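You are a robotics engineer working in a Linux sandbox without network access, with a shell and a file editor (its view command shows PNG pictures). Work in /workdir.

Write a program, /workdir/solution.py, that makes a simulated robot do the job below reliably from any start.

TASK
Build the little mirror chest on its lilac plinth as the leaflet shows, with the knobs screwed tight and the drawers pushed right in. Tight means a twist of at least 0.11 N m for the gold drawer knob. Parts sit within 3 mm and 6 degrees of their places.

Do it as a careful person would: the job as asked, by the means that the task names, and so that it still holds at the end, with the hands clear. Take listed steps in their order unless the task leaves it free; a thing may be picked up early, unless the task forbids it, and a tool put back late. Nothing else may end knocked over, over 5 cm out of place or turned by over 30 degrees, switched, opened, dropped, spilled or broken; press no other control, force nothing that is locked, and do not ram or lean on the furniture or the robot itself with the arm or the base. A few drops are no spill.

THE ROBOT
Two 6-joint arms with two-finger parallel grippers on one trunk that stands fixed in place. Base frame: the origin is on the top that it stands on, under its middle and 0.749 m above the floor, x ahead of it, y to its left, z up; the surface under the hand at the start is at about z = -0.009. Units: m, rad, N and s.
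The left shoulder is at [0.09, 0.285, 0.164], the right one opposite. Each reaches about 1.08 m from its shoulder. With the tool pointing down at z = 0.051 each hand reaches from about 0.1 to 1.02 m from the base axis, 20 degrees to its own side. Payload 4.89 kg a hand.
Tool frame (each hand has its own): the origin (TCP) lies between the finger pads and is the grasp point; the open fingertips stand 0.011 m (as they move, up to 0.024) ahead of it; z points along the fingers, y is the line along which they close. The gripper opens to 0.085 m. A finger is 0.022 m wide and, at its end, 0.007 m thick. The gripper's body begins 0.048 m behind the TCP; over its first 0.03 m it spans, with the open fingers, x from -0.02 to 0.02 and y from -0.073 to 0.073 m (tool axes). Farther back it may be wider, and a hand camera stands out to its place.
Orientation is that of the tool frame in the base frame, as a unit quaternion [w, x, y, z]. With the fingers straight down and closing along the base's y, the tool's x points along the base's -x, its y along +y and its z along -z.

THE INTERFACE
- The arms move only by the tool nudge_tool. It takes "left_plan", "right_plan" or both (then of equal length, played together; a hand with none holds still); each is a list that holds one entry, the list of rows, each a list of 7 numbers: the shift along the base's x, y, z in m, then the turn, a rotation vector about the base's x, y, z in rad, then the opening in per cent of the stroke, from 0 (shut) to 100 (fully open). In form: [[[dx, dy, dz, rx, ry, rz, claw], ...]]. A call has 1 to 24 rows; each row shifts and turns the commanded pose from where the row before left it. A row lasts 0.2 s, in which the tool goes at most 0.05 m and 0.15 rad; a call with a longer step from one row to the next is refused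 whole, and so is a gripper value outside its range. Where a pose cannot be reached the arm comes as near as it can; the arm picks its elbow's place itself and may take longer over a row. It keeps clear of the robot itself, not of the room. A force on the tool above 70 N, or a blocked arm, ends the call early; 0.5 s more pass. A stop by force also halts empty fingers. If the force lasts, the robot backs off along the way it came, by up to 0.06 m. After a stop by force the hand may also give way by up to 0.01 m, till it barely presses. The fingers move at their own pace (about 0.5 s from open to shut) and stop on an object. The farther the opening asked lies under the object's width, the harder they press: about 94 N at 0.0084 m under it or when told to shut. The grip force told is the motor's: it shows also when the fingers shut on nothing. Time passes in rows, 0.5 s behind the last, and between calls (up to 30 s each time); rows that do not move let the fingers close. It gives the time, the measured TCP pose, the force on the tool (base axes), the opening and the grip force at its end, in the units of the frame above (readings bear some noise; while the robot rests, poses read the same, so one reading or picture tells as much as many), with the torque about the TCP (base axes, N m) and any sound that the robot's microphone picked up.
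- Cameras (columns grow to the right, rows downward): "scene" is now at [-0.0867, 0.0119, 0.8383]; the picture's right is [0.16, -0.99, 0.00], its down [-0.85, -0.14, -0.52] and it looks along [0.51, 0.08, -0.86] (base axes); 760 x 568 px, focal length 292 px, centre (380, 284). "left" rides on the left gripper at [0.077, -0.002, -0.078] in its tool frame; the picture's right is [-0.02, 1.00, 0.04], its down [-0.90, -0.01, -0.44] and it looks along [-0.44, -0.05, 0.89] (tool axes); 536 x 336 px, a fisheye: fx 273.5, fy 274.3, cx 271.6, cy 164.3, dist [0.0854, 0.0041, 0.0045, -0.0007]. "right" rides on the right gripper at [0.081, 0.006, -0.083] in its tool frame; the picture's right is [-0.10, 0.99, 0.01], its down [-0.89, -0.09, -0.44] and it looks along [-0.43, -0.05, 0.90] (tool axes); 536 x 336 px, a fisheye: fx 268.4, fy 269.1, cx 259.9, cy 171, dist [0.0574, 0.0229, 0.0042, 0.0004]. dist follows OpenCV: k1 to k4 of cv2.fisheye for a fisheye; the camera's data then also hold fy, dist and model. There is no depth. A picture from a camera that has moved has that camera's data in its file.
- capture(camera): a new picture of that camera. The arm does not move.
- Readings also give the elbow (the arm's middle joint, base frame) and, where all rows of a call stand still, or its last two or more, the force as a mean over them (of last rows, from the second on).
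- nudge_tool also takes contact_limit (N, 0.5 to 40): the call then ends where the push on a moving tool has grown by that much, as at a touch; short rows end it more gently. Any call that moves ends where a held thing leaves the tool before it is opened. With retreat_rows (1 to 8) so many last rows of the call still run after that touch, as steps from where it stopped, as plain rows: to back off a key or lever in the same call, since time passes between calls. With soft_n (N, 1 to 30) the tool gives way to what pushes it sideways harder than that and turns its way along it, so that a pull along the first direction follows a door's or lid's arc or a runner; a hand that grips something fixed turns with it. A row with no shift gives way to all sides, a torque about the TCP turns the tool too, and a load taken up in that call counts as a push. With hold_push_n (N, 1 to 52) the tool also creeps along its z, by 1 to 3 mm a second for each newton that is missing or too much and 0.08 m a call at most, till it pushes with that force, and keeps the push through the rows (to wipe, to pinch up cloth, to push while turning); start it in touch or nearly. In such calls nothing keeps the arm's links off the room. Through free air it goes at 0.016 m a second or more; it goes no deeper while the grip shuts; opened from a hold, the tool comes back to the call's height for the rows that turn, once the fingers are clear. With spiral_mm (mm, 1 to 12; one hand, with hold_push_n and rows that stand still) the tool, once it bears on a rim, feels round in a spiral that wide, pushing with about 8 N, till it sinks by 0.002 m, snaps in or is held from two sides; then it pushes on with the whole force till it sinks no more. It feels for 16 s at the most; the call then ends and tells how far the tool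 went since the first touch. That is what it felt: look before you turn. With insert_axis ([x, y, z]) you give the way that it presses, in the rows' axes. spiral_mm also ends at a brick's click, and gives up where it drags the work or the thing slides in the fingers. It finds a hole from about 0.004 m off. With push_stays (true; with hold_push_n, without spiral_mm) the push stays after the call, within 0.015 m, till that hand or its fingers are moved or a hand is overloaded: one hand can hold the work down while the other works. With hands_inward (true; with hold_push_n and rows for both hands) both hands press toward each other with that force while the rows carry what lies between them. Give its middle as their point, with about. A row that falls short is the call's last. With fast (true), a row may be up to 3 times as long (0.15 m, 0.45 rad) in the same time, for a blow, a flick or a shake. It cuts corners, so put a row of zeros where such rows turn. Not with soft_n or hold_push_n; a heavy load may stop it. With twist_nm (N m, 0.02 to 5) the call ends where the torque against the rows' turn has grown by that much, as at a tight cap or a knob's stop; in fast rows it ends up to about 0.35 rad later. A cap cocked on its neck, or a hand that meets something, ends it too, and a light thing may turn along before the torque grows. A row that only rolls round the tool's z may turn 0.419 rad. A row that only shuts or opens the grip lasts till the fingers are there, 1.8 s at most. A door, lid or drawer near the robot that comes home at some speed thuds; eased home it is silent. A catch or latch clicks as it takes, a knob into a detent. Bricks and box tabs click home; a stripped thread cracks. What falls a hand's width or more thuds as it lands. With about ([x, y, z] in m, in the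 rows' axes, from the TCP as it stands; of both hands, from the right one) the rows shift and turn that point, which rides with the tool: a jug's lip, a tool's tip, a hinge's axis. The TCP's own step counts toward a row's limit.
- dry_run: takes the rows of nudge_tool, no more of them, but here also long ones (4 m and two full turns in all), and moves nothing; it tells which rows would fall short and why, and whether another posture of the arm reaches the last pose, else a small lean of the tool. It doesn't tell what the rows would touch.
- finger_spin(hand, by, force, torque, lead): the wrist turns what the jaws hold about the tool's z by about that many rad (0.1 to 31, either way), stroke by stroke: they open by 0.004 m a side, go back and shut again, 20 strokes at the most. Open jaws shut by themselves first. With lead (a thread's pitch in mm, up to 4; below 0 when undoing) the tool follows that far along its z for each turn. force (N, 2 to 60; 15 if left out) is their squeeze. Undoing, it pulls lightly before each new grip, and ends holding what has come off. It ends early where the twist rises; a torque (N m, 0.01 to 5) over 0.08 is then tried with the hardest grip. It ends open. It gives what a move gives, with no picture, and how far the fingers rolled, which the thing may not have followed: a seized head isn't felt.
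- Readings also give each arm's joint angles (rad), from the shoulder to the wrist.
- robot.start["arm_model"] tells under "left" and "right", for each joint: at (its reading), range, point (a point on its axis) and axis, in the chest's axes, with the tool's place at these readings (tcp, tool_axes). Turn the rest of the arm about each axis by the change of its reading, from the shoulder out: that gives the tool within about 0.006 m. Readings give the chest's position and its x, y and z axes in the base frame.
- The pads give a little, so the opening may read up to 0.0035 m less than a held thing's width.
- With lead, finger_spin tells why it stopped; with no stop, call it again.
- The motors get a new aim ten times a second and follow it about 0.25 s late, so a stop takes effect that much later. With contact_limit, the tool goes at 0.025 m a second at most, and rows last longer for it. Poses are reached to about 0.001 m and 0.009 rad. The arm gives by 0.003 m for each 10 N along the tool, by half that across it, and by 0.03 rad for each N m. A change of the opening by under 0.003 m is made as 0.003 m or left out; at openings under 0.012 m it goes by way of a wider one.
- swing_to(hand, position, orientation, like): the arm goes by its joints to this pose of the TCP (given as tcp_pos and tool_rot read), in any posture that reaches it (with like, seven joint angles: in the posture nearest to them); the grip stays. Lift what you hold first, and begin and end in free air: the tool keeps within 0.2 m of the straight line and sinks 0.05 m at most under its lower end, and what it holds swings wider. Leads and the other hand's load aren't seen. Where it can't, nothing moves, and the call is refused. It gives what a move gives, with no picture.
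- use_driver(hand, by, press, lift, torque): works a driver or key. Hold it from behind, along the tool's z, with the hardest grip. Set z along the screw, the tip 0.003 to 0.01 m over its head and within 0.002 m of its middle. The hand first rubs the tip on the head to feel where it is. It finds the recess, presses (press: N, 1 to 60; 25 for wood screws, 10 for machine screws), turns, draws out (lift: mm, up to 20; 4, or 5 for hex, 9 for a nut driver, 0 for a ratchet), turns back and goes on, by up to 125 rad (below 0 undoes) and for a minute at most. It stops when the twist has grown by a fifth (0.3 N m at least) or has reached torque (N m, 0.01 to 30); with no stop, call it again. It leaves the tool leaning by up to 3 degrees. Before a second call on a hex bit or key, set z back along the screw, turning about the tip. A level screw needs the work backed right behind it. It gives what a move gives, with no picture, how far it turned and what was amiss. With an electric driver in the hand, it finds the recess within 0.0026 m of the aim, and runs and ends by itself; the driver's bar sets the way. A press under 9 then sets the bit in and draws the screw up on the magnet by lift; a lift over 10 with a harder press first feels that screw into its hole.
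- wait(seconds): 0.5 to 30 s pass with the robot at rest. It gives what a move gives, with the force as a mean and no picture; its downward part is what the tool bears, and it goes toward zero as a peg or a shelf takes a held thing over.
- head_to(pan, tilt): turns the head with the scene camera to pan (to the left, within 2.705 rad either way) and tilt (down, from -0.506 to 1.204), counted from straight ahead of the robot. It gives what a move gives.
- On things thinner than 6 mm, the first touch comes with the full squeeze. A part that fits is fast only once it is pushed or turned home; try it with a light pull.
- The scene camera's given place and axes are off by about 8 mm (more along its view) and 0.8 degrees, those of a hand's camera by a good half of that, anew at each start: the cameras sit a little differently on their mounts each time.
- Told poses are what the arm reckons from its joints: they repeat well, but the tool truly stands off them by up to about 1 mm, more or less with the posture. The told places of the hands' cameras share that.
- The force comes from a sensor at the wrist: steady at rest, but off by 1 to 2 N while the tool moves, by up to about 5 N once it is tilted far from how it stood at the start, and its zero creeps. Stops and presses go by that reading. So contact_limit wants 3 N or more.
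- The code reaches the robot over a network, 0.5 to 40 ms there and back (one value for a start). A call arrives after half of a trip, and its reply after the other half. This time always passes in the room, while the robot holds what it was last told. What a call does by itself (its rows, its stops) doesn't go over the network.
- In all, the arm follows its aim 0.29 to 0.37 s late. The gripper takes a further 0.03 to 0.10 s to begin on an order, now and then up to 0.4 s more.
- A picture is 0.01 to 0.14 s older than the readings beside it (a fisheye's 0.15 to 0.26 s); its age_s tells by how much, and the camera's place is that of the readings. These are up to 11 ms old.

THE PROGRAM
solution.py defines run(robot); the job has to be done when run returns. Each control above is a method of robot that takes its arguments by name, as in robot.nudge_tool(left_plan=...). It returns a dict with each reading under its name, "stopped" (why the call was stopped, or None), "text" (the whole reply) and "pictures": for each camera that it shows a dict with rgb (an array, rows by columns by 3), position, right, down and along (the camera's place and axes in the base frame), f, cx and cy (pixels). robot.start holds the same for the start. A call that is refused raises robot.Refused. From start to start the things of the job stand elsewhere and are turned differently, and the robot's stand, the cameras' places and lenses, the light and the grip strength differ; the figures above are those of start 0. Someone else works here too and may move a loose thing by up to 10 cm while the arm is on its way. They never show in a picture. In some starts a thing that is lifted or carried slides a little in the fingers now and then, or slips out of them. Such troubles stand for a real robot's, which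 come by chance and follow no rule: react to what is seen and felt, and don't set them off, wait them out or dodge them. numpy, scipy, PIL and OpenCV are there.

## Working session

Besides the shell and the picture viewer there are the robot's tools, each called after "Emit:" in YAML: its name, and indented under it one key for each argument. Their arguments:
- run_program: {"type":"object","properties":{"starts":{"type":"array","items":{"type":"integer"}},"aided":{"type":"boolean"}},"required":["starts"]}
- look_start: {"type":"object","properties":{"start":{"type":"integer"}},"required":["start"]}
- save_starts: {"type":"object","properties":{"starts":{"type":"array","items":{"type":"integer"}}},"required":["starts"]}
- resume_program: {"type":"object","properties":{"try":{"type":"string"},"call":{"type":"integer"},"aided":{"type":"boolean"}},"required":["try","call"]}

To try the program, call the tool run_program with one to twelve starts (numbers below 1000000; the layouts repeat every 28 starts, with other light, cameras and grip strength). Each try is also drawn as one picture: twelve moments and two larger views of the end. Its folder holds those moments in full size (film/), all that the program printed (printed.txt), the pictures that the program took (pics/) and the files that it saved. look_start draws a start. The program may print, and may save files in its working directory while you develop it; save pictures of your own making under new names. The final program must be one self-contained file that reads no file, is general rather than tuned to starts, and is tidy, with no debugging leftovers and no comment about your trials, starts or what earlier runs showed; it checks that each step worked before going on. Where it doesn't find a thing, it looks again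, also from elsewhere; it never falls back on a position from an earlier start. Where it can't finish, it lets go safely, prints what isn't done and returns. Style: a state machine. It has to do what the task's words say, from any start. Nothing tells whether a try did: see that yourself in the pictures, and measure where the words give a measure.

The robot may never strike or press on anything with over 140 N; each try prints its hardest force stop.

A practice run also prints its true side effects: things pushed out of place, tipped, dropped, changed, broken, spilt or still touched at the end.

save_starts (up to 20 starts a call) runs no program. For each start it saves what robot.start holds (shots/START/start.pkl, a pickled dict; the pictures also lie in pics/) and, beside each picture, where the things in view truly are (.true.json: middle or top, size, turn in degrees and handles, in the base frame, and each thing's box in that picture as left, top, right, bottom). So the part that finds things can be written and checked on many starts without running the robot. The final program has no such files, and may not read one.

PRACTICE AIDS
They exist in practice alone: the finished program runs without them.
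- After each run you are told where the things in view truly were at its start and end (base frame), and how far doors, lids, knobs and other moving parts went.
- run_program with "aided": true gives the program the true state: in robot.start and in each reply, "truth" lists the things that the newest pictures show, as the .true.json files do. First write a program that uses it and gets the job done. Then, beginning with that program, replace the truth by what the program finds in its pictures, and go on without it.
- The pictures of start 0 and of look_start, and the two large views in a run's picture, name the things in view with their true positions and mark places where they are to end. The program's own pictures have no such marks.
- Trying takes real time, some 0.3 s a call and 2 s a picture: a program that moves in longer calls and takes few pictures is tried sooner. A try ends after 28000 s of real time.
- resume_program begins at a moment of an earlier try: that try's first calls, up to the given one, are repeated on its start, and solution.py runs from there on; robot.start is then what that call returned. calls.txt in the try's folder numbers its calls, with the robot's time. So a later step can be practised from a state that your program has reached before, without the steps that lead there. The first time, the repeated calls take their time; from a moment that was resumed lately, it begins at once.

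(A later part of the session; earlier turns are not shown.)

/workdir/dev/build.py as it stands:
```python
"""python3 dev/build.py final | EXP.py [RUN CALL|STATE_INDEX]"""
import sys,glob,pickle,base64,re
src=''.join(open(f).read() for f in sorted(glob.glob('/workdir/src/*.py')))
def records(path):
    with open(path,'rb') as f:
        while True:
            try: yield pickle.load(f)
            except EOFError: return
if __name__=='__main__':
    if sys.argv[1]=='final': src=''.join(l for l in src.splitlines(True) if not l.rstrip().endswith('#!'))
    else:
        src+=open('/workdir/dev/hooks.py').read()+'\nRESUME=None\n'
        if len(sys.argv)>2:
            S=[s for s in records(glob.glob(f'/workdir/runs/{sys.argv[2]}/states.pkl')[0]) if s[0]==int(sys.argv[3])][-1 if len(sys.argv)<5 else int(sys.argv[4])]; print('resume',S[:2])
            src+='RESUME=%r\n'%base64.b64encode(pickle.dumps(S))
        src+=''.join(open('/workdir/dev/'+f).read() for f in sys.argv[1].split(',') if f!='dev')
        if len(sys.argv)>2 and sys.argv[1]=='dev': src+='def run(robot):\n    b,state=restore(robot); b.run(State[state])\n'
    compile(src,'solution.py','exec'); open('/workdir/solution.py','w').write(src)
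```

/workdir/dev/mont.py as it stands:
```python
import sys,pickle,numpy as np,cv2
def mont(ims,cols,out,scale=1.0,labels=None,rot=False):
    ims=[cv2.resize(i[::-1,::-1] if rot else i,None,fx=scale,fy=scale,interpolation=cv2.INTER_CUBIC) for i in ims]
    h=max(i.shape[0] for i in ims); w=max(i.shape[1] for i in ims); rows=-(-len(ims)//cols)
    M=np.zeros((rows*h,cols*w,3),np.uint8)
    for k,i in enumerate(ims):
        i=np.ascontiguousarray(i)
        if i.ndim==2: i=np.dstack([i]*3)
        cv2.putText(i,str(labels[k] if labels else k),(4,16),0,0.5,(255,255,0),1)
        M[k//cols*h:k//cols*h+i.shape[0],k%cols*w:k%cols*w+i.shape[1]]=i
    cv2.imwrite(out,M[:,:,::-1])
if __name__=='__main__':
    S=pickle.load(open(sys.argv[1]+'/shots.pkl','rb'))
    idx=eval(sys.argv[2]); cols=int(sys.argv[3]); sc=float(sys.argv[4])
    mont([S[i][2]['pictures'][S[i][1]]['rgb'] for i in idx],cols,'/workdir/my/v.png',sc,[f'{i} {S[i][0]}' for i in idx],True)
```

Emit:
run_program:
  starts: [25,26,27,10,15,17,18,20,50,2,5,35]

```text
start 25: the program ran to its end; ended at 2192 s after 1210 calls; force stops 0; side effects: none; picture: runs/031_start25/film.png
truly, at the start (base frame, m): lilac chest plinth middle [0.26, 0.064, 0.0], turned -13.0 degrees; short chest wall middle [0.211, 0.399, 0.024], turned 84.0 degrees; short chest wall middle [0.205, 0.347, 0.024], turned 84.0 degrees; short chest wall middle [0.199, 0.295, 0.024], turned 84.0 degrees; short chest wall middle [0.194, 0.242, 0.024], turned 84.0 degrees; long chest wall middle [0.279, 0.313, 0.024], turned 84.0 degrees; lilac chest top middle [0.462, 0.262, 0.005], turned -161.0 degrees; floral chest drawer middle [0.232, -0.045, 0.03], turned -12.0 degrees; floral chest drawer middle [0.412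, -0.083, 0.03], turned -108.0 degrees; floral chest drawer middle [0.304, -0.238, 0.03], turned -99.0 degrees; grooved mirror post middle [0.459, -0.178, 0.04], turned 70.0 degrees; grooved mirror post middle [0.393, -0.354, 0.04], turned -29.0 degrees; acrylic mirror pane middle [0.426, -0.266, 0.03], turned 70.0 degrees; lilac heart rail middle [0.402, 0.103, 0.012], turned -76.0 degrees; gold drawer knob middle [0.241, -0.121, 0.001], turned -86.0 degrees; gold drawer knob middle [0.233, -0.25, 0.001], turned -105.0 degrees
truly, at the end (base frame, m): lilac chest plinth middle [0.201, -0.017, 0.0], turned 64.0 degrees; short chest wall middle [0.244, 0.061, 0.028], turned -116.0 degrees; short chest wall middle [0.192, -0.045, 0.028], turned -116.0 degrees; short chest wall middle [0.218, 0.008, 0.028], turned -116.0 degrees; short chest wall middle [0.166, -0.098, 0.028], turned -116.0 degrees; long chest wall middle [0.169, -0.001, 0.028], turned 64.0 degrees; lilac chest top middle [0.201, -0.016, 0.063], turned 64.0 degrees; floral chest drawer middle [0.206, -0.02, 0.028], turned 64.0 degrees; floral chest drawer middle [0.233, 0.033, 0.028], turned 65.0 degrees; floral chest drawer middle [0.181, -0.073, 0.028], turned 65.0 degrees; grooved mirror post middle [0.161, -0.055, 0.107], turned 64.0 degrees; grooved mirror post middle [0.207, 0.04, 0.107], turned -116.0 degrees; acrylic mirror pane middle [0.184, -0.008, 0.108], turned -116.0 degrees; lilac heart rail middle [0.183, -0.008, 0.162], turned 64.0 degrees; gold drawer knob middle [0.241, -0.036, 0.028], turned 64.0 degrees; gold drawer knob middle [0.216, -0.089, 0.028], turned 65.0 degrees
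The chest is built.

start 26: the program ran to its end; ended at 1174 s after 669 calls; force stops 0; side effects: none; picture: runs/031_start26/film.png
truly, at the start (base frame, m): lilac chest plinth middle [0.225, 0.053, 0.004], turned 90.0 degrees; short chest wall middle [0.301, 0.409, 0.03], turned 92.0 degrees; short chest wall middle [0.303, 0.352, 0.03], turned 92.0 degrees; short chest wall middle [0.306, 0.294, 0.03], turned 92.0 degrees; short chest wall middle [0.308, 0.237, 0.03], turned 92.0 degrees; long chest wall middle [0.388, 0.326, 0.03], turned 92.0 degrees; lilac chest top middle [0.607, 0.276, 0.009], turned -59.0 degrees; floral chest drawer middle [0.331, -0.148, 0.037], turned -74.0 degrees; floral chest drawer middle [0.301, -0.227, 0.037], turned -99.0 degrees; floral chest drawer middle [0.351, -0.293, 0.037], turned 79.0 degrees; grooved mirror post middle [0.455, -0.148, 0.047], turned -104.0 degrees; grooved mirror post middle [0.404, -0.346, 0.047], turned -111.0 degrees; acrylic mirror pane middle [0.43, -0.247, 0.037], turned 76.0 degrees; lilac heart rail middle [0.396, -0.016, 0.017], turned -77.0 degrees; gold drawer knob middle [0.137, -0.147, 0.005], turned -127.0 degrees; gold drawer knob middle [0.157, -0.199, 0.005], turned -112.0 degrees
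truly, at the end (base frame, m): lilac chest plinth middle [0.23, 0.048, 0.004], turned 83.0 degrees; short chest wall middle [0.247, 0.143, 0.034], turned 83.0 degrees; short chest wall middle [0.238, 0.079, 0.034], turned 83.0 degrees; short chest wall middle [0.231, 0.016, 0.034], turned -97.0 degrees; short chest wall middle [0.222, -0.048, 0.034], turned -97.0 degrees; long chest wall middle [0.192, 0.054, 0.034], turned -97.0 degrees; lilac chest top middle [0.607, 0.276, 0.009], turned -59.0 degrees; floral chest drawer middle [0.331, -0.148, 0.037], turned -74.0 degrees; floral chest drawer middle [0.301, -0.227, 0.037], turned -99.0 degrees; floral chest drawer middle [0.351, -0.293, 0.037], turned 79.0 degrees; grooved mirror post middle [0.455, -0.148, 0.047], turned -104.0 degrees; grooved mirror post middle [0.404, -0.346, 0.047], turned -111.0 degrees; acrylic mirror pane middle [0.43, -0.247, 0.037], turned 76.0 degrees; lilac heart rail middle [0.396, -0.016, 0.017], turned -77.0 degrees; gold drawer knob middle [0.137, -0.147, 0.005], turned -127.0 degrees; gold drawer knob middle [0.157, -0.199, 0.005], turned -112.0 degrees
SEARCH: the left arm was stopped on its way: stopped in row 7 (left hand): the arm was blocked; the commanded pose is now the measured one
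SEARCH: not found: top
SEARCH: not found: top
SEARCH: the left arm was stopped on its way: stopped in row 8 (left hand): the arm was blocked (forearm on something outside); the commanded pose is now the measured one
SEARCH: not found: top
SEARCH: not found: top
SEARCH: the left arm was stopped on its way: stopped in row 7 (left hand): the arm was blocked (forearm on something outside); the commanded pose is now the measured one
SEARCH: the left arm was stopped on its way: stopped in row 2 (left hand): the arm was blocked (forearm on something outside); the commanded pose is now the measured one
SEARCH: not found: top
SEARCH: not found: top
SEARCH: not found: top
Not done: a top is not fitted; a drawer is not fitted; a drawer is not fitted; a drawer is not fitted; a knob is not fitted; a knob is not fitted; a knob is not fitted; a post is not fitted; a post is not fitted; a pane is not fitted; a rail is not fitted.

start 27: the program ran to its end; ended at 2353 s after 1386 calls; force stops 0; side effects: none; picture: runs/031_start27/film.png
truly, at the start (base frame, m): lilac chest plinth middle [0.293, 0.077, 0.008], turned -84.0 degrees; short chest wall middle [0.199, 0.414, 0.035], turned 100.0 degrees; short chest wall middle [0.209, 0.356, 0.035], turned 100.0 degrees; short chest wall middle [0.219, 0.299, 0.035], turned 100.0 degrees; short chest wall middle [0.228, 0.242, 0.035], turned 100.0 degrees; long chest wall middle [0.298, 0.342, 0.035], turned 100.0 degrees; lilac chest top middle [0.481, 0.355, 0.013], turned -177.0 degrees; floral chest drawer middle [0.354, -0.093, 0.041], turned -88.0 degrees; floral chest drawer middle [0.377, -0.184, 0.041], turned -107.0 degrees; floral chest drawer middle [0.277, -0.294, 0.041], turned -61.0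 degrees; grooved mirror post middle [0.454, -0.088, 0.052], turned 13.0 degrees; grooved mirror post middle [0.477, -0.295, 0.052], turned -176.0 degrees; acrylic mirror pane middle [0.466, -0.192, 0.042], turned 97.0 degrees; lilac heart rail middle [0.45, 0.093, 0.022], turned -80.0 degrees; gold drawer knob middle [0.135, -0.044, 0.009], turned -102.0 degrees; gold drawer knob middle [0.267, -0.134, 0.009], turned -40.0 degrees
truly, at the end (base frame, m): lilac chest plinth middle [0.293, 0.112, 0.008], turned 7.0 degrees; short chest wall middle [0.391, 0.12, 0.039], turned 7.0 degrees; short chest wall middle [0.326, 0.111, 0.039], turned -173.0 degrees; short chest wall middle [0.197, 0.095, 0.039], turned -173.0 degrees; lilac chest top middle [0.293, 0.113, 0.078], turned 7.0 degrees; floral chest drawer middle [0.294, 0.1, 0.039], turned 7.0 degrees; floral chest drawer middle [0.358, 0.115, 0.039], turned 7.0 degrees; floral chest drawer middle [0.229, 0.097, 0.039], turned 7.0 degrees; grooved mirror post middle [0.348, 0.141, 0.126], turned -172.0 degrees; grooved mirror post middle [0.233, 0.126, 0.126], turned 8.0 degrees; acrylic mirror pane middle [0.291, 0.134, 0.128], turned -173.0 degrees; lilac heart rail middle [0.291, 0.133, 0.188], turned -173.0 degrees; gold drawer knob middle [0.364, 0.072, 0.039], turned 7.0 degrees; gold drawer knob middle [0.3, 0.058, 0.039], turned 7.0 degrees; gold drawer knob middle [0.235, 0.055, 0.039], turned -173.0 degrees
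The chest is built.

start 10: the program ran to its end; ended at 2429 s after 1387 calls; force stops 0; side effects: none; picture: runs/031_start10/film.png
truly, at the start (base frame, m): lilac chest plinth middle [0.211, 0.093, 0.004], turned 172.0 degrees; short chest wall middle [0.238, 0.365, 0.028], turned 81.0 degrees; short chest wall middle [0.229, 0.312, 0.028], turned 81.0 degrees; short chest wall middle [0.221, 0.259, 0.028], turned 81.0 degrees; long chest wall middle [0.311, 0.326, 0.028], turned 81.0 degrees; lilac chest top middle [0.518, 0.317, 0.008], turned -109.0 degrees; floral chest drawer middle [0.288, -0.066, 0.034], turned -113.0 degrees; floral chest drawer middle [0.285, -0.169, 0.034], turned 1.0 degrees; floral chest drawer middle [0.3, -0.245, 0.034], turned 115.0 degrees; grooved mirror post middle [0.435, -0.141, 0.044], turned 89.0 degrees; grooved mirror post middle [0.406, -0.33, 0.044], turned 73.0 degrees; acrylic mirror pane middle [0.42, -0.235, 0.035], turned 81.0 degrees; lilac heart rail middle [0.415, 0.099, 0.016], turned 165.0 degrees; gold drawer knob middle [0.199, -0.1, 0.005], turned -124.0 degrees; gold drawer knob middle [0.119, -0.201, 0.005], turned -73.0 degrees; gold drawer knob middle [0.077, -0.144, 0.005], turned -94.0 degrees
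truly, at the end (base frame, m): lilac chest plinth middle [0.202, 0.054, 0.004], turned 109.0 degrees; short chest wall middle [0.177, 0.141, 0.032], turned -71.0 degrees; short chest wall middle [0.197, 0.084, 0.032], turned -71.0 degrees; short chest wall middle [0.216, 0.027, 0.032], turned -71.0 degrees; short chest wall middle [0.235, -0.029, 0.032], turned -71.0 degrees; long chest wall middle [0.168, 0.043, 0.032], turned 109.0 degrees; lilac chest top middle [0.202, 0.054, 0.068], turned 109.0 degrees; floral chest drawer middle [0.208, 0.056, 0.032], turned 109.0 degrees; floral chest drawer middle [0.227, -0.001, 0.032], turned 109.0 degrees; floral chest drawer middle [0.188, 0.112, 0.032], turned 109.0 degrees; grooved mirror post middle [0.201, -0.002, 0.112], turned 108.0 degrees; grooved mirror post middle [0.167, 0.099, 0.112], turned -71.0 degrees; acrylic mirror pane middle [0.184, 0.049, 0.114], turned -71.0 degrees; lilac heart rail middle [0.184, 0.048, 0.168], turned 109.0 degrees; gold drawer knob middle [0.245, 0.069, 0.032], turned 109.0 degrees; gold drawer knob middle [0.225, 0.125, 0.032], turned 109.0 degrees
FETCH: the top is not between the fingers
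The chest is built.

start 15: the program ran to its end; ended at 574 s after 355 calls; force stops 0; side effects: none; picture: runs/031_start15/film.png
truly, at the start (base frame, m): lilac chest plinth middle [0.366, 0.043, 0.0], turned 63.0 degrees; short chest wall middle [0.321, 0.408, 0.023], turned 65.0 degrees; short chest wall middle [0.3, 0.361, 0.023], turned 65.0 degrees; short chest wall middle [0.278, 0.314, 0.023], turned 65.0 degrees; short chest wall middle [0.257, 0.266, 0.023], turned 65.0 degrees; long chest wall middle [0.358, 0.305, 0.023], turned 65.0 degrees; lilac chest top middle [0.542, 0.365, 0.004], turned -95.0 degrees; floral chest drawer middle [0.329, -0.111, 0.029], turned -79.0 degrees; floral chest drawer middle [0.346, -0.252, 0.029], turned -2.0 degrees; floral chest drawer middle [0.245, -0.293, 0.029], turned -47.0 degrees; grooved mirror post middle [0.453, -0.207, 0.039], turned -87.0 degrees; grooved mirror post middle [0.452, -0.392, 0.039], turned -10.0 degrees; acrylic mirror pane middle [0.452, -0.3, 0.03], turned 91.0 degrees; lilac heart rail middle [0.481, -0.027, 0.011], turned 81.0 degrees; gold drawer knob middle [0.222, -0.131, 0.0], turned 143.0 degrees; gold drawer knob middle [0.179, -0.118, 0.0], turned 101.0 degrees
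truly, at the end (base frame, m): lilac chest plinth middle [0.323, 0.112, 0.0], turned 0.0 degrees; short chest wall middle [0.41, 0.107, 0.027], turned 0.0 degrees; short chest wall middle [0.352, 0.107, 0.027], turned -180.0 degrees; short chest wall middle [0.235, 0.107, 0.027], turned 0.0 degrees; lilac chest top middle [0.323, 0.112, 0.061], turned 0.0 degrees; floral chest drawer middle [0.266, 0.079, 0.027], turned 0.0 degrees; floral chest drawer middle [0.346, -0.252, 0.029], turned -2.0 degrees; floral chest drawer middle [0.245, -0.293, 0.029], turned -47.0 degrees; grooved mirror post middle [0.453, -0.207, 0.039], turned -87.0 degrees; grooved mirror post middle [0.452, -0.392, 0.039], turned -10.0 degrees; acrylic mirror pane middle [0.452, -0.3, 0.03], turned 91.0 degrees; lilac heart rail middle [0.481, -0.027, 0.011], turned 81.0 degrees; gold drawer knob middle [0.222, -0.131, 0.0], turned 143.0 degrees; gold drawer knob middle [0.179, -0.118, 0.0], turned 101.0 degrees; gold drawer knob middle [0.363, -0.369, 0.0], turned 79.0 degrees
DELIVER: the right arm fell short of its aim
DELIVER: the right arm fell short of its aim
DELIVER: the right arm fell short of its aim
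DELIVER: the right arm fell short of its aim
DELIVER: the right arm fell short of its aim
DELIVER: the right arm fell short of its aim
DELIVER: the right arm fell short of its aim
DELIVER: the right arm fell short of its aim
DELIVER: the right arm fell short of its aim
Not done: a drawer is not fitted; a drawer is not fitted; a knob is not fitted; a knob is not fitted; a knob is not fitted; a post is not fitted; a post is not fitted; a pane is not fitted; a rail is not fitted.

start 17: the program ran to its end; ended at 2149 s after 1225 calls; force stops 0; side effects: none; picture: runs/031_start17/film.png
truly, at the start (base frame, m): lilac chest plinth middle [0.267, 0.07, -0.001], turned -88.0 degrees; short chest wall middle [0.208, 0.437, 0.025], turned 104.0 degrees; short chest wall middle [0.222, 0.381, 0.025], turned 104.0 degrees; short chest wall middle [0.236, 0.325, 0.025], turned 104.0 degrees; short chest wall middle [0.25, 0.269, 0.025], turned 104.0 degrees; long chest wall middle [0.311, 0.373, 0.025], turned 104.0 degrees; lilac chest top middle [0.448, 0.466, 0.004], turned -41.0 degrees; floral chest drawer middle [0.322, -0.088, 0.032], turned -90.0 degrees; floral chest drawer middle [0.355, -0.207, 0.032], turned -63.0 degrees; floral chest drawer middle [0.317, -0.321, 0.032], turned 25.0 degrees; grooved mirror post middle [0.441, -0.093, 0.043], turned 103.0 degrees; grooved mirror post middle [0.489, -0.293, 0.043], turned -159.0 degrees; acrylic mirror pane middle [0.465, -0.193, 0.033], turned 103.0 degrees; lilac heart rail middle [0.403, 0.017, 0.012], turned -105.0 degrees; gold drawer knob middle [0.19, -0.111, 0.0], turned 59.0 degrees; gold drawer knob middle [0.142, -0.121, 0.0], turned -69.0 degrees
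truly, at the end (base frame, m): lilac chest plinth middle [0.203, 0.108, -0.001], turned 17.0 degrees; short chest wall middle [0.173, 0.094, 0.029], turned 16.0 degrees; short chest wall middle [0.111, 0.075, 0.029], turned 17.0 degrees; long chest wall middle [0.192, 0.145, 0.029], turned -163.0 degrees; lilac chest top middle [0.203, 0.108, 0.068], turned 16.0 degrees; floral chest drawer middle [0.206, 0.097, 0.03], turned 16.0 degrees; floral chest drawer middle [0.266, 0.12, 0.03], turned 16.0 degrees; floral chest drawer middle [0.143, 0.079, 0.03], turned 17.0 degrees; grooved mirror post middle [0.252, 0.144, 0.116], turned -163.0 degrees; grooved mirror post middle [0.142, 0.112, 0.116], turned 16.0 degrees; acrylic mirror pane middle [0.197, 0.128, 0.118], turned -163.0 degrees; lilac heart rail middle [0.198, 0.128, 0.177], turned -163.0 degrees; gold drawer knob middle [0.155, 0.039, 0.03], turned 17.0 degrees; gold drawer knob middle [0.218, 0.057, 0.03], turned -164.0 degrees; gold drawer knob middle [0.278, 0.08, 0.03], turned 16.0 degrees
DELIVER: the long wall slipped out of the fingers
FETCH: the top slipped out of the fingers
The chest is built.

start 18: the program ran to its end; ended at 1876 s after 1013 calls; force stops 0; side effects: none; picture: runs/031_start18/film.png
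truly, at the start (base frame, m): lilac chest plinth middle [0.231, -0.02, 0.008], turned 68.0 degrees; short chest wall middle [0.208, 0.387, 0.035], turned 99.0 degrees; short chest wall middle [0.218, 0.33, 0.035], turned 99.0 degrees; short chest wall middle [0.227, 0.273, 0.035], turned 99.0 degrees; short chest wall middle [0.236, 0.216, 0.035], turned 99.0 degrees; long chest wall middle [0.306, 0.315, 0.035], turned 99.0 degrees; lilac chest top middle [0.496, 0.276, 0.013], turned -91.0 degrees; floral chest drawer middle [0.293, -0.186, 0.041], turned -159.0 degrees; floral chest drawer middle [0.329, -0.306, 0.041], turned 59.0 degrees; floral chest drawer middle [0.213, -0.381, 0.041], turned 43.0 degrees; grooved mirror post middle [0.418, -0.149, 0.052], turned -159.0 degrees; grooved mirror post middle [0.469, -0.349, 0.052], turned 16.0 degrees; acrylic mirror pane middle [0.443, -0.249, 0.042], turned 104.0 degrees; lilac heart rail middle [0.408, 0.066, 0.022], turned 20.0 degrees; gold drawer knob middle [0.109, -0.059, 0.009], turned -76.0 degrees; gold drawer knob middle [0.156, -0.238, 0.009], turned -65.0 degrees
truly, at the end (base frame, m): lilac chest plinth middle [0.229, -0.008, 0.008], turned 114.0 degrees; short chest wall middle [0.193, 0.083, 0.039], turned -66.0 degrees; short chest wall middle [0.274, -0.096, 0.039], turned -66.0 degrees; long chest wall middle [0.193, -0.025, 0.039], turned 114.0 degrees; lilac chest top middle [0.229, -0.009, 0.078], turned 114.0 degrees; grooved mirror post middle [0.418, -0.149, 0.052], turned -159.0 degrees; grooved mirror post middle [0.469, -0.349, 0.052], turned 16.0 degrees; acrylic mirror pane middle [0.443, -0.249, 0.042], turned 104.0 degrees; lilac heart rail middle [0.5, 0.195, 0.022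], turned -180.0 degrees; gold drawer knob middle [0.274, 0.01, 0.039], turned 114.0 degrees; gold drawer knob middle [0.118, 0.073, 0.009], turned 93.0 degrees
DELIVER: the knob slipped out of the fingers
CHOOSE: there is no way to fit the knob
CHOOSE: there is no way to fit the knob
CHOOSE: there is no way to fit the knob
CHOOSE: there is no way to fit the knob
CHOOSE: there is no way to fit the knob
CHOOSE: there is no way to fit the knob
CHOOSE: there is no way to fit the knob
CHOOSE: there is no way to fit the knob
Not done: a knob is not fitted; a post is not fitted; a post is not fitted; a pane is not fitted; a rail is not fitted.

start 20: the program ran to its end; ended at 2417 s after 1307 calls; force stops 0; side effects: none; picture: runs/031_start20/film.png
truly, at the start (base frame, m): lilac chest plinth middle [0.3, 0.093, 0.003], turned 99.0 degrees; short chest wall middle [0.253, 0.38, 0.027], turned 76.0 degrees; short chest wall middle [0.24, 0.33, 0.027], turned 76.0 degrees; short chest wall middle [0.227, 0.279, 0.027], turned 76.0 degrees; long chest wall middle [0.321, 0.336, 0.027], turned 76.0 degrees; lilac chest top middle [0.487, 0.326, 0.008], turned 154.0 degrees; floral chest drawer middle [0.375, -0.057, 0.033], turned 157.0 degrees; floral chest drawer middle [0.228, -0.209, 0.033], turned -91.0 degrees; floral chest drawer middle [0.324, -0.285, 0.033], turned 169.0 degrees; grooved mirror post middle [0.433, -0.135, 0.043], turned -176.0 degrees; grooved mirror post middle [0.434, -0.322, 0.043], turned 100.0 degrees; acrylic mirror pane middle [0.433, -0.229, 0.034], turned 90.0 degrees; lilac heart rail middle [0.396, 0.088, 0.015], turned -93.0 degrees; gold drawer knob middle [0.142, -0.027, 0.004], turned 165.0 degrees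; gold drawer knob middle [0.114, -0.202, 0.004], turned 57.0 degrees; leaflet middle [0.61, -0.042, 0.136], turned -87.0 degrees
truly, at the end (base frame, m): lilac chest plinth middle [0.305, 0.093, 0.003], turned 8.0 degrees; short chest wall middle [0.218, 0.076, 0.031], turned 8.0 degrees; long chest wall middle [0.3, 0.128, 0.031], turned 8.0 degrees; lilac chest top middle [0.304, 0.094, 0.066], turned 8.0 degrees; floral chest drawer middle [0.247, 0.079, 0.031], turned 8.0 degrees; floral chest drawer middle [0.306, 0.083, 0.031], turned 7.0 degrees; floral chest drawer middle [0.363, 0.096, 0.031], turned 8.0 degrees; grooved mirror post middle [0.25, 0.105, 0.11], turned 8.0 degrees; grooved mirror post middle [0.354, 0.12, 0.11], turned -172.0 degrees; acrylic mirror pane middle [0.302, 0.113, 0.111], turned -172.0 degrees; lilac heart rail middle [0.301, 0.112, 0.165], turned 8.0 degrees; gold drawer knob middle [0.311, 0.045, 0.031], turned 7.0 degrees; gold drawer knob middle [0.252, 0.041, 0.031], turned -172.0 degrees; gold drawer knob middle [0.369, 0.058, 0.031], turned -172.0 degrees
DELIVER: the drawer slipped out of the fingers
DELIVER: the right arm fell short of its aim
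DELIVER: the post slipped out of the fingers
The chest is built.

start 50: the program ran to its end; ended at 2088 s after 1206 calls; force stops 1, the hardest at 70 N; side effects: none; picture: runs/031_start50/film.png
truly, at the start (base frame, m): lilac chest plinth middle [0.144, -0.074, 0.002], turned -90.0 degrees; short chest wall middle [0.035, 0.286, 0.029], turned 107.0 degrees; short chest wall middle [0.051, 0.231, 0.029], turned 107.0 degrees; short chest wall middle [0.068, 0.175, 0.029], turned 107.0 degrees; short chest wall middle [0.084, 0.12, 0.029], turned 107.0 degrees; long chest wall middle [0.14, 0.227, 0.029], turned 107.0 degrees; lilac chest top middle [0.351, 0.218, 0.007], turned -97.0 degrees; floral chest drawer middle [0.268, -0.125, 0.035], turned -93.0 degrees; floral chest drawer middle [0.255, -0.267, 0.035], turned -74.0 degrees; floral chest drawer middle [0.28, -0.371, 0.035], turned 54.0 degrees; grooved mirror post middle [0.391, -0.184, 0.046], turned -80.0 degrees; grooved mirror post middle [0.406, -0.389, 0.046], turned -83.0 degrees; acrylic mirror pane middle [0.399, -0.286, 0.036], turned 94.0 degrees; lilac heart rail middle [0.29, -0.006, 0.016], turned -150.0 degrees; gold drawer knob middle [0.095, -0.212, 0.003], turned -48.0 degrees; gold drawer knob middle [0.166, -0.3, 0.003], turned -46.0 degrees
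truly, at the end (base frame, m): lilac chest plinth middle [0.199, -0.1, 0.002], turned 138.0 degrees; short chest wall middle [0.13, -0.031, 0.033], turned 138.0 degrees; short chest wall middle [0.178, -0.074, 0.033], turned -42.0 degrees; short chest wall middle [0.226, -0.118, 0.033], turned 138.0 degrees; lilac chest top middle [0.199, -0.1, 0.071], turned 138.0 degrees; floral chest drawer middle [0.254, -0.135, 0.033], turned 139.0 degrees; floral chest drawer middle [0.203, -0.094, 0.033], turned 138.0 degrees; floral chest drawer middle [0.155, -0.052, 0.033], turned 138.0 degrees; grooved mirror post middle [0.228, -0.154, 0.119], turned 138.0 degrees; grooved mirror post middle [0.142, -0.077, 0.119], turned -42.0 degrees; acrylic mirror pane middle [0.185, -0.116, 0.121], turned 138.0 degrees; lilac heart rail middle [0.186, -0.116, 0.18], turned -42.0 degrees; gold drawer knob middle [0.231, -0.063, 0.033], turned -42.0 degrees; gold drawer knob middle [0.281, -0.103, 0.033], turned 139.0 degrees; gold drawer knob middle [0.183, -0.021, 0.033], turned -42.0 degrees
The chest is built.

start 2: the program ran to its end; ended at 2059 s after 1219 calls; force stops 0; side effects: none; picture: runs/031_start2/film.png
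truly, at the start (base frame, m): lilac chest plinth middle [0.326, 0.119, 0.002], turned -90.0 degrees; short chest wall middle [0.299, 0.434, 0.026], turned 95.0 degrees; short chest wall middle [0.304, 0.383, 0.026], turned 95.0 degrees; short chest wall middle [0.309, 0.331, 0.026], turned 95.0 degrees; short chest wall middle [0.314, 0.279, 0.026], turned 95.0 degrees; long chest wall middle [0.382, 0.364, 0.026], turned 95.0 degrees; lilac chest top middle [0.515, 0.45, 0.007], turned 175.0 degrees; floral chest drawer middle [0.322, -0.08, 0.032], turned 87.0 degrees; floral chest drawer middle [0.316, -0.153, 0.032], turned -71.0 degrees; floral chest drawer middle [0.216, -0.277, 0.032], turned -4.0 degrees; grooved mirror post middle [0.45, -0.023, 0.042], turned -113.0 degrees; grooved mirror post middle [0.397, -0.201, 0.042], turned -12.0 degrees; acrylic mirror pane middle [0.423, -0.112, 0.033], turned 74.0 degrees; lilac heart rail middle [0.451, 0.295, 0.014], turned 92.0 degrees; gold drawer knob middle [0.173, 0.051, 0.003], turned 168.0 degrees; gold drawer knob middle [0.253, -0.135, 0.003], turned -154.0 degrees
truly, at the end (base frame, m): 
DELIVER: the long wall slipped out of the fingers
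DELIVER: the top slipped out of the fingers
DELIVER: the right arm fell short of its aim
DELIVER: the right arm fell short of its aim
DELIVER: the knob slipped out of the fingers
FETCH: the knob is not between the fingers
FETCH: the knob is not between the fingers
FETCH: the knob is not between the fingers
FETCH: the knob is not between the fingers
FETCH: the knob is not between the fingers
FETCH: the knob is not between the fingers
FETCH: the knob is not between the fingers
FETCH: the knob is not between the fingers
Not done: a knob is not fitted; a knob is not fitted; a post is not fitted; a post is not fitted; a pane is not fitted; a rail is not fitted.

start 5: the program ran to its end; ended at 2179 s after 1213 calls; force stops 0; side effects: none; picture: runs/031_start5/film.png
truly, at the start (base frame, m): lilac chest plinth middle [0.33, 0.055, -0.003], turned 161.0 degrees; short chest wall middle [0.21, 0.36, 0.021], turned 115.0 degrees; short chest wall middle [0.231, 0.313, 0.021], turned 115.0 degrees; short chest wall middle [0.253, 0.266, 0.021], turned 115.0 degrees; short chest wall middle [0.275, 0.219, 0.021], turned 115.0 degrees; long chest wall middle [0.311, 0.321, 0.021], turned 115.0 degrees; lilac chest top middle [0.486, 0.366, 0.002], turned -152.0 degrees; floral chest drawer middle [0.343, -0.13, 0.027], turned -68.0 degrees; floral chest drawer middle [0.333, -0.206, 0.027], turned -98.0 degrees; floral chest drawer middle [0.354, -0.309, 0.027], turned -119.0 degrees; grooved mirror post middle [0.436, -0.142, 0.036], turned -79.0 degrees; grooved mirror post middle [0.438, -0.327, 0.036], turned 94.0 degrees; acrylic mirror pane middle [0.437, -0.234, 0.027], turned 91.0 degrees; lilac heart rail middle [0.136, 0.167, 0.009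], turned -92.0 degrees; gold drawer knob middle [0.264, -0.115, -0.002], turned 163.0 degrees; gold drawer knob middle [0.167, -0.103, -0.002], turned 136.0 degrees
truly, at the end (base frame, m): lilac chest plinth middle [0.262, -0.006, -0.003], turned 126.0 degrees; short chest wall middle [0.214, 0.067, 0.025], turned -54.0 degrees; short chest wall middle [0.248, 0.02, 0.025], turned 126.0 degrees; short chest wall middle [0.283, -0.027, 0.025], turned 126.0 degrees; short chest wall middle [0.317, -0.074, 0.025], turned 126.0 degrees; long chest wall middle [0.234, -0.027, 0.025], turned -54.0 degrees; lilac chest top middle [0.262, -0.006, 0.059], turned 126.0 degrees; floral chest drawer middle [0.301, -0.049, 0.025], turned 126.0 degrees; floral chest drawer middle [0.266, -0.002, 0.025], turned 127.0 degrees; floral chest drawer middle [0.232, 0.044, 0.025], turned 126.0 degrees; grooved mirror post middle [0.278, -0.059, 0.102], turned 126.0 degrees; grooved mirror post middle [0.216, 0.024, 0.102], turned -54.0 degrees; acrylic mirror pane middle [0.247, -0.017, 0.104], turned -53.0 degrees; lilac heart rail middle [0.247, -0.017, 0.157], turned -53.0 degrees; gold drawer knob middle [0.331, -0.027, 0.025], turned -54.0 degrees; gold drawer knob middle [0.263, 0.066, 0.025], turned 126.0 degrees
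The chest is built.

start 35: the program ran to its end; ended at 2481 s after 1370 calls; force stops 0; side effects: none; picture: runs/031_start35/film.png
truly, at the start (base frame, m): lilac chest plinth middle [0.307, -0.003, 0.003], turned -23.0 degrees; short chest wall middle [0.149, 0.264, 0.028], turned 110.0 degrees; short chest wall middle [0.167, 0.214, 0.028], turned 110.0 degrees; short chest wall middle [0.185, 0.164, 0.028], turned 110.0 degrees; short chest wall middle [0.203, 0.114, 0.028], turned 111.0 degrees; long chest wall middle [0.249, 0.215, 0.028], turned 110.0 degrees; lilac chest top middle [0.521, 0.36, 0.008], turned 176.0 degrees; floral chest drawer middle [0.304, -0.12, 0.034], turned -83.0 degrees; floral chest drawer middle [0.246, -0.166, 0.034], turned 88.0 degrees; floral chest drawer middle [0.276, -0.239, 0.034], turned 84.0 degrees; grooved mirror post middle [0.455, -0.136, 0.043], turned 178.0 degrees; grooved mirror post middle [0.427, -0.324, 0.043], turned -16.0 degrees; acrylic mirror pane middle [0.441, -0.23, 0.034], turned 82.0 degrees; lilac heart rail middle [0.382, 0.176, 0.016], turned -16.0 degrees; gold drawer knob middle [0.253, -0.093, 0.004], turned -157.0 degrees; gold drawer knob middle [0.216, -0.223, 0.004], turned -77.0 degrees
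truly, at the end (base frame, m): lilac chest plinth middle [0.227, -0.101, 0.003], turned 123.0 degrees; short chest wall middle [0.182, -0.024, 0.031], turned -57.0 degrees; short chest wall middle [0.214, -0.074, 0.031], turned 123.0 degrees; short chest wall middle [0.247, -0.124, 0.031], turned -57.0 degrees; short chest wall middle [0.279, -0.174, 0.031], turned -57.0 degrees; long chest wall middle [0.197, -0.121, 0.031], turned 123.0 degrees; lilac chest top middle [0.226, -0.102, 0.067], turned 123.0 degrees; floral chest drawer middle [0.232, -0.098, 0.032], turned 123.0 degrees; floral chest drawer middle [0.199, -0.049, 0.032], turned 123.0 degrees; floral chest drawer middle [0.265, -0.148, 0.032], turned 123.0 degrees; grooved mirror post middle [0.239, -0.156, 0.111], turned 123.0 degrees; grooved mirror post middle [0.181, -0.067, 0.111], turned -57.0 degrees; acrylic mirror pane middle [0.21, -0.112, 0.113], turned -57.0 degrees; lilac heart rail middle [0.211, -0.112, 0.167], turned -57.0 degrees; gold drawer knob middle [0.298, -0.126, 0.032], turned 123.0 degrees; gold drawer knob middle [0.232, -0.027, 0.032], turned 123.0 degrees
FETCH: the drawer is not where it was
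The chest is built.
```

```bash
cd /workdir; cp -r src /tmp/src_run031; N=12 python3 dev/sum.py '031_*' | cut -c1-170
```

```text
start10 2415s ~dr lo. DRAG sh. sh. sh. sh. to! to. dr. push dr. push dr. push kn ~ra kn push kn push po po. po po. pa. ra.
     #294 forget top [518.0, 317.0, 9.0]
     #294 !the top is not between the fingers
start15 563s lo. DRAG sh. sh. sh.@ sh. to. dr. push! push! push! push! push! push! push! push! push!
     #344 !the right arm fell short of its aim
     #345 !the right arm fell short of its aim
     #346 !the right arm fell short of its aim
     #347 !the right arm fell short of its aim
     #348 !the right arm fell short of its aim
     #349 !the right arm fell short of its aim
     #350 !the right arm fell short of its aim
     #351 !the right arm fell short of its aim
     #352 !the right arm fell short of its aim
start17 2113s lo! ~to! lo. DRAG sh. sh. sh. sh. to. dr. push dr. push dr. push kn kn kn push po po. po po. pa. ra.
     #103 stopped in row 5 (right hand): the held thing left the tool; the commanded pose 
     #103 !the long wall slipped out of the fingers
     #103 forget long wall [316.0, 359.0, 142.0]
     #144 stopped in row 3 (left hand): the held thing left the tool; the commanded pose i
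     #144 !the top slipped out of the fingers
     #144 forget top [447.0, 465.0, 24.0]
     #160 forget long wall [532.0, 525.0, 27.0]
     #207 load long 0.87/2 -0.4,2.9,0.2d
     #254 load short 0.81/2 1.1,4.2,-0.7d
     #384 load top 0.92/1 -0.2,6.1,-0.2d
     #428 load drawer 0.86/1 1.8,0.5,-2.1d
start18 1839s lo.@ DRAG sh. sh. sh. sh.@ to. dr. push dr. push ~ra ~dr dr. push kn kn push ~kn!!!!!!!!!
     #187 load short 0.79/2 0.2,3.7,-0.3d
     #922 heard: thud | stopped in row 16 (right hand): the held thing left the tool; the 
     #922 !the knob slipped out of the fingers
     #922 forget knob [91.0, -222.0, 195.0]
     #1011 !there is no way to fit the knob
     #1011 !there is no way to fit the knob
     #1011 !there is no way to fit the knob
     #1011 !there is no way to fit the knob
     #1011 !there is no way to fit the knob
     #1011 !there is no way to fit the knob
     #1011 !there is no way to fit the knob
     #1011 !there is no way to fit the knob
start2 2052s lo! ~lo lo. DRAG sh. sh. sh. sh. to! to. dr. push dr. push ~kn dr. push! push! push kn kn! ~kn! ~kn! ~kn! ~kn! ~kn! ~kn! ~kn! ~kn!
     #100 heard: thud | stopped in row 8 (left hand): the held thing left the tool; the co
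     #100 !the long wall slipped out of the fingers
     #100 forget long wall [389.0, 330.0, 142.0]
     #211 load short 0.83/2 -0.6,7.1,0.3d
     #339 stopped in row 4 (left hand): the held thing left the tool; the commanded pose i
     #339 !the top slipped out of the fingers
     #339 forget top [513.0, 436.0, 134.0]
     #554 !the right arm fell short of its aim
     #555 !the right arm fell short of its aim
     #565 chest [0.1, 6.4],-3.6d
     #812 heard: thud | stopped in row 19 (right hand): the held thing left the tool; the 
     #812 !the knob slipped out of the fingers
start20 2400s ~ra lo. DRAG sh. sh. sh. sh.@ DRAG to. dr! ~dr ~dr ~dr dr. push! push dr. push dr. push kn push kn kn push po! po po. po. pa. ra.
     #166 load short 0.79/2 0.3,3.9,-0.4d
     #196 load short 0.78/2 0.4,6.6,-0.3d
     #285 chest [-0.5, 20.3],0.1d
     #361 heard: thud | stopped in row 19 (left hand): the held thing left the tool; the c
     #361 !the drawer slipped out of the fingers
     #361 forget drawer [245.0, -25.0, 196.0]
     #482 !the right arm fell short of its aim
     #1132 heard: thud | stopped in row 11 (right hand): the held thing left the tool; the 
     #1132 !the post slipped out of the fingers
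     #1132 forget post [397.0, -55.0, 163.0]
start25 2157s ~dr lo. DRAG sh.@ sh. sh. sh. to. ~kn dr. push ~dr dr. push dr. push kn kn kn po po. po po. pa. ra.
     #226 load short 0.78/2 -1.6,0.5,3.1d
     #388 load drawer 0.83/2 0.7,-2.7,-0.3d
     #728 load knob 0.77/1 -2.2,-0.4,0.4d
     #1115 load post 0.88/2 2.1,-2.1,-0.1d
start26 1174s lo. DRAG sh. sh. sh.@ sh.!!!!!!!!!
     #95 the left forearm leant on something, up to 50 N | hardest press of base, trunk o
     #95 !the left arm was stopped on its way: stopped in row 7 (left hand): the
     #96 the left forearm leant on something, up to 35 N | hardest press of base, trunk o
     #147 !not found: top
     #381 !not found: top
     #421 the left forearm leant on something, up to 36 N | hardest press of base, trunk o
     #421 !the left arm was stopped on its way: stopped in row 8 (left hand): the
     #422 the left forearm leant on something, up to 12 N | hardest press of base, trunk o
     #457 !not found: top
     #493 !not found: top
     #542 the left forearm leant on something, up to 50 N | hardest press of base, trunk o
     #542 !the left arm was stopped on its way: stopped in row 7 (left hand): the
start27 2338s ~ra lo. DRAG sh. sh. sh. sh. to. dr. push dr. push ~dr dr. push kn push kn kn push po. po po. pa. ra.
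start35 2461s ~dr ~dr ~dr ~kn lo. DRAG sh. sh. sh. sh. to. dr. push dr. push push dr! ~dr dr. push kn kn push kn push po. po po. pa. ra.
     #167 part long [4.1, 0.4],-0.6d
     #179 load long 0.9/2 4.5,-0.1,-0.4d
     #233 load short 0.8/2 0.4,0.5,-2.5d
     #495 forget drawer [150.0, -260.0, 34.0]
     #495 !the drawer is not where it was
start5 2148s ~kn lo. DRAG sh. sh. sh. sh. to. dr. push dr. push dr. push kn kn kn push po po. po po. pa. ra. push push
     #123 load long 0.89/2 -0.7,4.5,-0.0d
     #264 load short 0.89/2 -0.7,6.3,0.5d
start50 2088s ~dr ~ra lo.@ DRAG sh. sh. sh. ~sh sh. to. dr. push dr. push dr. push kn kn push kn push po po. po po. pa. ra.
     #339 load top 0.94/2 0.4,2.3,-0.0d
```

```bash
cd /workdir; cat dev/load.py; grep -v "said: TOUCH" runs/031_start26/log.txt | head -32 | cut -c1-190
```

```text
"""exec solution.py (dev build) and give access to saved states/shots"""
import os,sys; os.environ['OMP_NUM_THREADS']='1'; sys.path.insert(0,'/workdir/dev'); os.chdir('/workdir')
import glob
from build import records
from mont import mont
from fake import Fake,truth_of
exec(compile(''.join(open(f).read() for f in sorted(glob.glob('/workdir/src/*.py'))+['/workdir/dev/hooks.py']+[f'/workdir/dev/{x}' for x in os.environ.get('EXTRA','').split(',') if x]),'sol','exec'))
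note=lambda *a:print(*[round(float(x),2) if isinstance(x,(float,np.floating)) else x for x in a])
unpack=_load
def rundir(run): return glob.glob(f'/workdir/runs/{run}')[0]
def state(run,calls): return _load([s for s in records(rundir(run)+'/states.pkl') if s[0]<=calls][-1][2],None)
def shots(run): return {r[0]:r for r in records(rundir(run)+'/shots.pkl')}
def view_of(rec,after=None):
    """the view, and the builder as it was when the picture was taken (or at record `after`)"""
    n,name,r,data=rec; b=_load((after or rec)[3],None); P=dict(r['pictures'][name]); P['rgb']=cv2.imdecode(P['rgb'],1); b.link.readings.update(r,pictures={name:P})
    v=b.lookout.eyes.view(name); v.number=n; return v,b
def draw(view,things,others=(),k=2,box=None):
    x0,y0,w,h=box or (0,0,*view.image.shape[1::-1]); im=cv2.resize(np.asarray(view.picture['rgb'])[y0:y0+h,x0:x0+w],None,fx=k,fy=k,interpolation=cv2.INTER_CUBIC)
    for t in things:
        for u in view.edges(t,list(dict.fromkeys([*things,*others])),1).pixels-[x0,y0]: cv2.circle(im,tuple(int(x) for x in np.round(((u+.5)*k-.5)*8)),6,(0,255,0),-1,cv2.LINE_AA,3)
    return im
if __name__=='__main__':
    S=shots(sys.argv[1]); idx=eval(sys.argv[2])
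    mont([cv2.imdecode(S[i][2]['pictures'][S[i][1]]['rgb'],1) for i in idx],int(sys.argv[3]),'my/v.png',float(sys.argv[4]),list(idx),True)
    0 #0 == SURVEY
   12 #8 plinth? [220.0, 50.0, 10.0] [0.98, 0.98, 0.98]
   66 #51 cal [0.41, 0.13, 0.13, 0.16, 0.12, 0.13, 0.11, 0.13, 0.09, 0.09, 0.13, 0.09, 0.09, 0.14, 0.13] 1.02 [224.3, 52.4, -4.5]
   66 #51 == SEARCH
  108 #88   chest 0.94 [-0.1, 0.2, 0.3, 0.0, 0.0, 0.0]
  108 #88 racks [(0.85, [331.0, 324.0]), (0.29, [84.0, -432.0]), (0.29, [83.0, 433.0])]
  108 #88  in rack long wall 0.92
  108 #88  in rack short wall 0.8
  108 #88  in rack short wall 0.83
  108 #88  in rack short wall 0.87
  108 #88  in rack short wall 0.85
  108 #88 racks [(0.79, [430.0, -247.0]), (0.45, [439.0, -209.0]), (0.18, [399.0, 655.0])]
  108 #88  in rack pane 0.86
  108 #88  in rack post 0.89
  108 #88  in rack post 0.78
  108 #88 found top []
  108 #88 found drawer [(0.86, [350.0, -294.0]), (0.83, [331.0, -148.0]), (0.7, [301.0, -227.0]), (0.3, [157.0, -345.0]), (0.28, [155.0, 449.0]), (0.25, [18.0, -309.0])]
  108 #88 found rail [(0.91, [396.0, -16.0]), (0.32, [661.0, 270.0]), (0.29, [630.0, 330.0])]
  108 #88 found knob [(1.13, [233.0, -357.0]), (0.96, [137.0, -148.0]), (0.91, [156.0, -199.0]), (0.55, [680.0, 289.0])]
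  148 #95    said: the left forearm leant on something, up to 50 N | hardest press of base, trunk or arm so far: 35 N | stops so far: 1 | stopped in row 7 (left hand): the arm was blocked; t
  148 #95 TROUBLE the left arm was stopped on its way: stopped in row 7 (left hand): the arm was blocked; the commanded pose is now the measured one
  148 #95 == RECOVER
  148 #95 == CHOOSE
  148 #95 == SEARCH
  152 #96    said: the left forearm leant on something, up to 35 N | hardest press of base, trunk or arm so far: 35 N | stops so far: 1
  153 #97    said: hardest press of base, trunk or arm so far: 35 N | stops so far: 1
  154 #99    said: hardest press of base, trunk or arm so far: 35 N | stops so far: 1
  155 #100    said: hardest press of base, trunk or arm so far: 35 N | stops so far: 1
  157 #102    said: hardest press of base, trunk or arm so far: 35 N | stops so far: 1
  158 #103    said: hardest press of base, trunk or arm so far: 35 N | stops so far: 1
  159 #105    said: hardest press of base, trunk or arm so far: 35 N | stops so far: 1
  160 #106    said: hardest press of base, trunk or arm so far: 35 N | stops so far: 1
```

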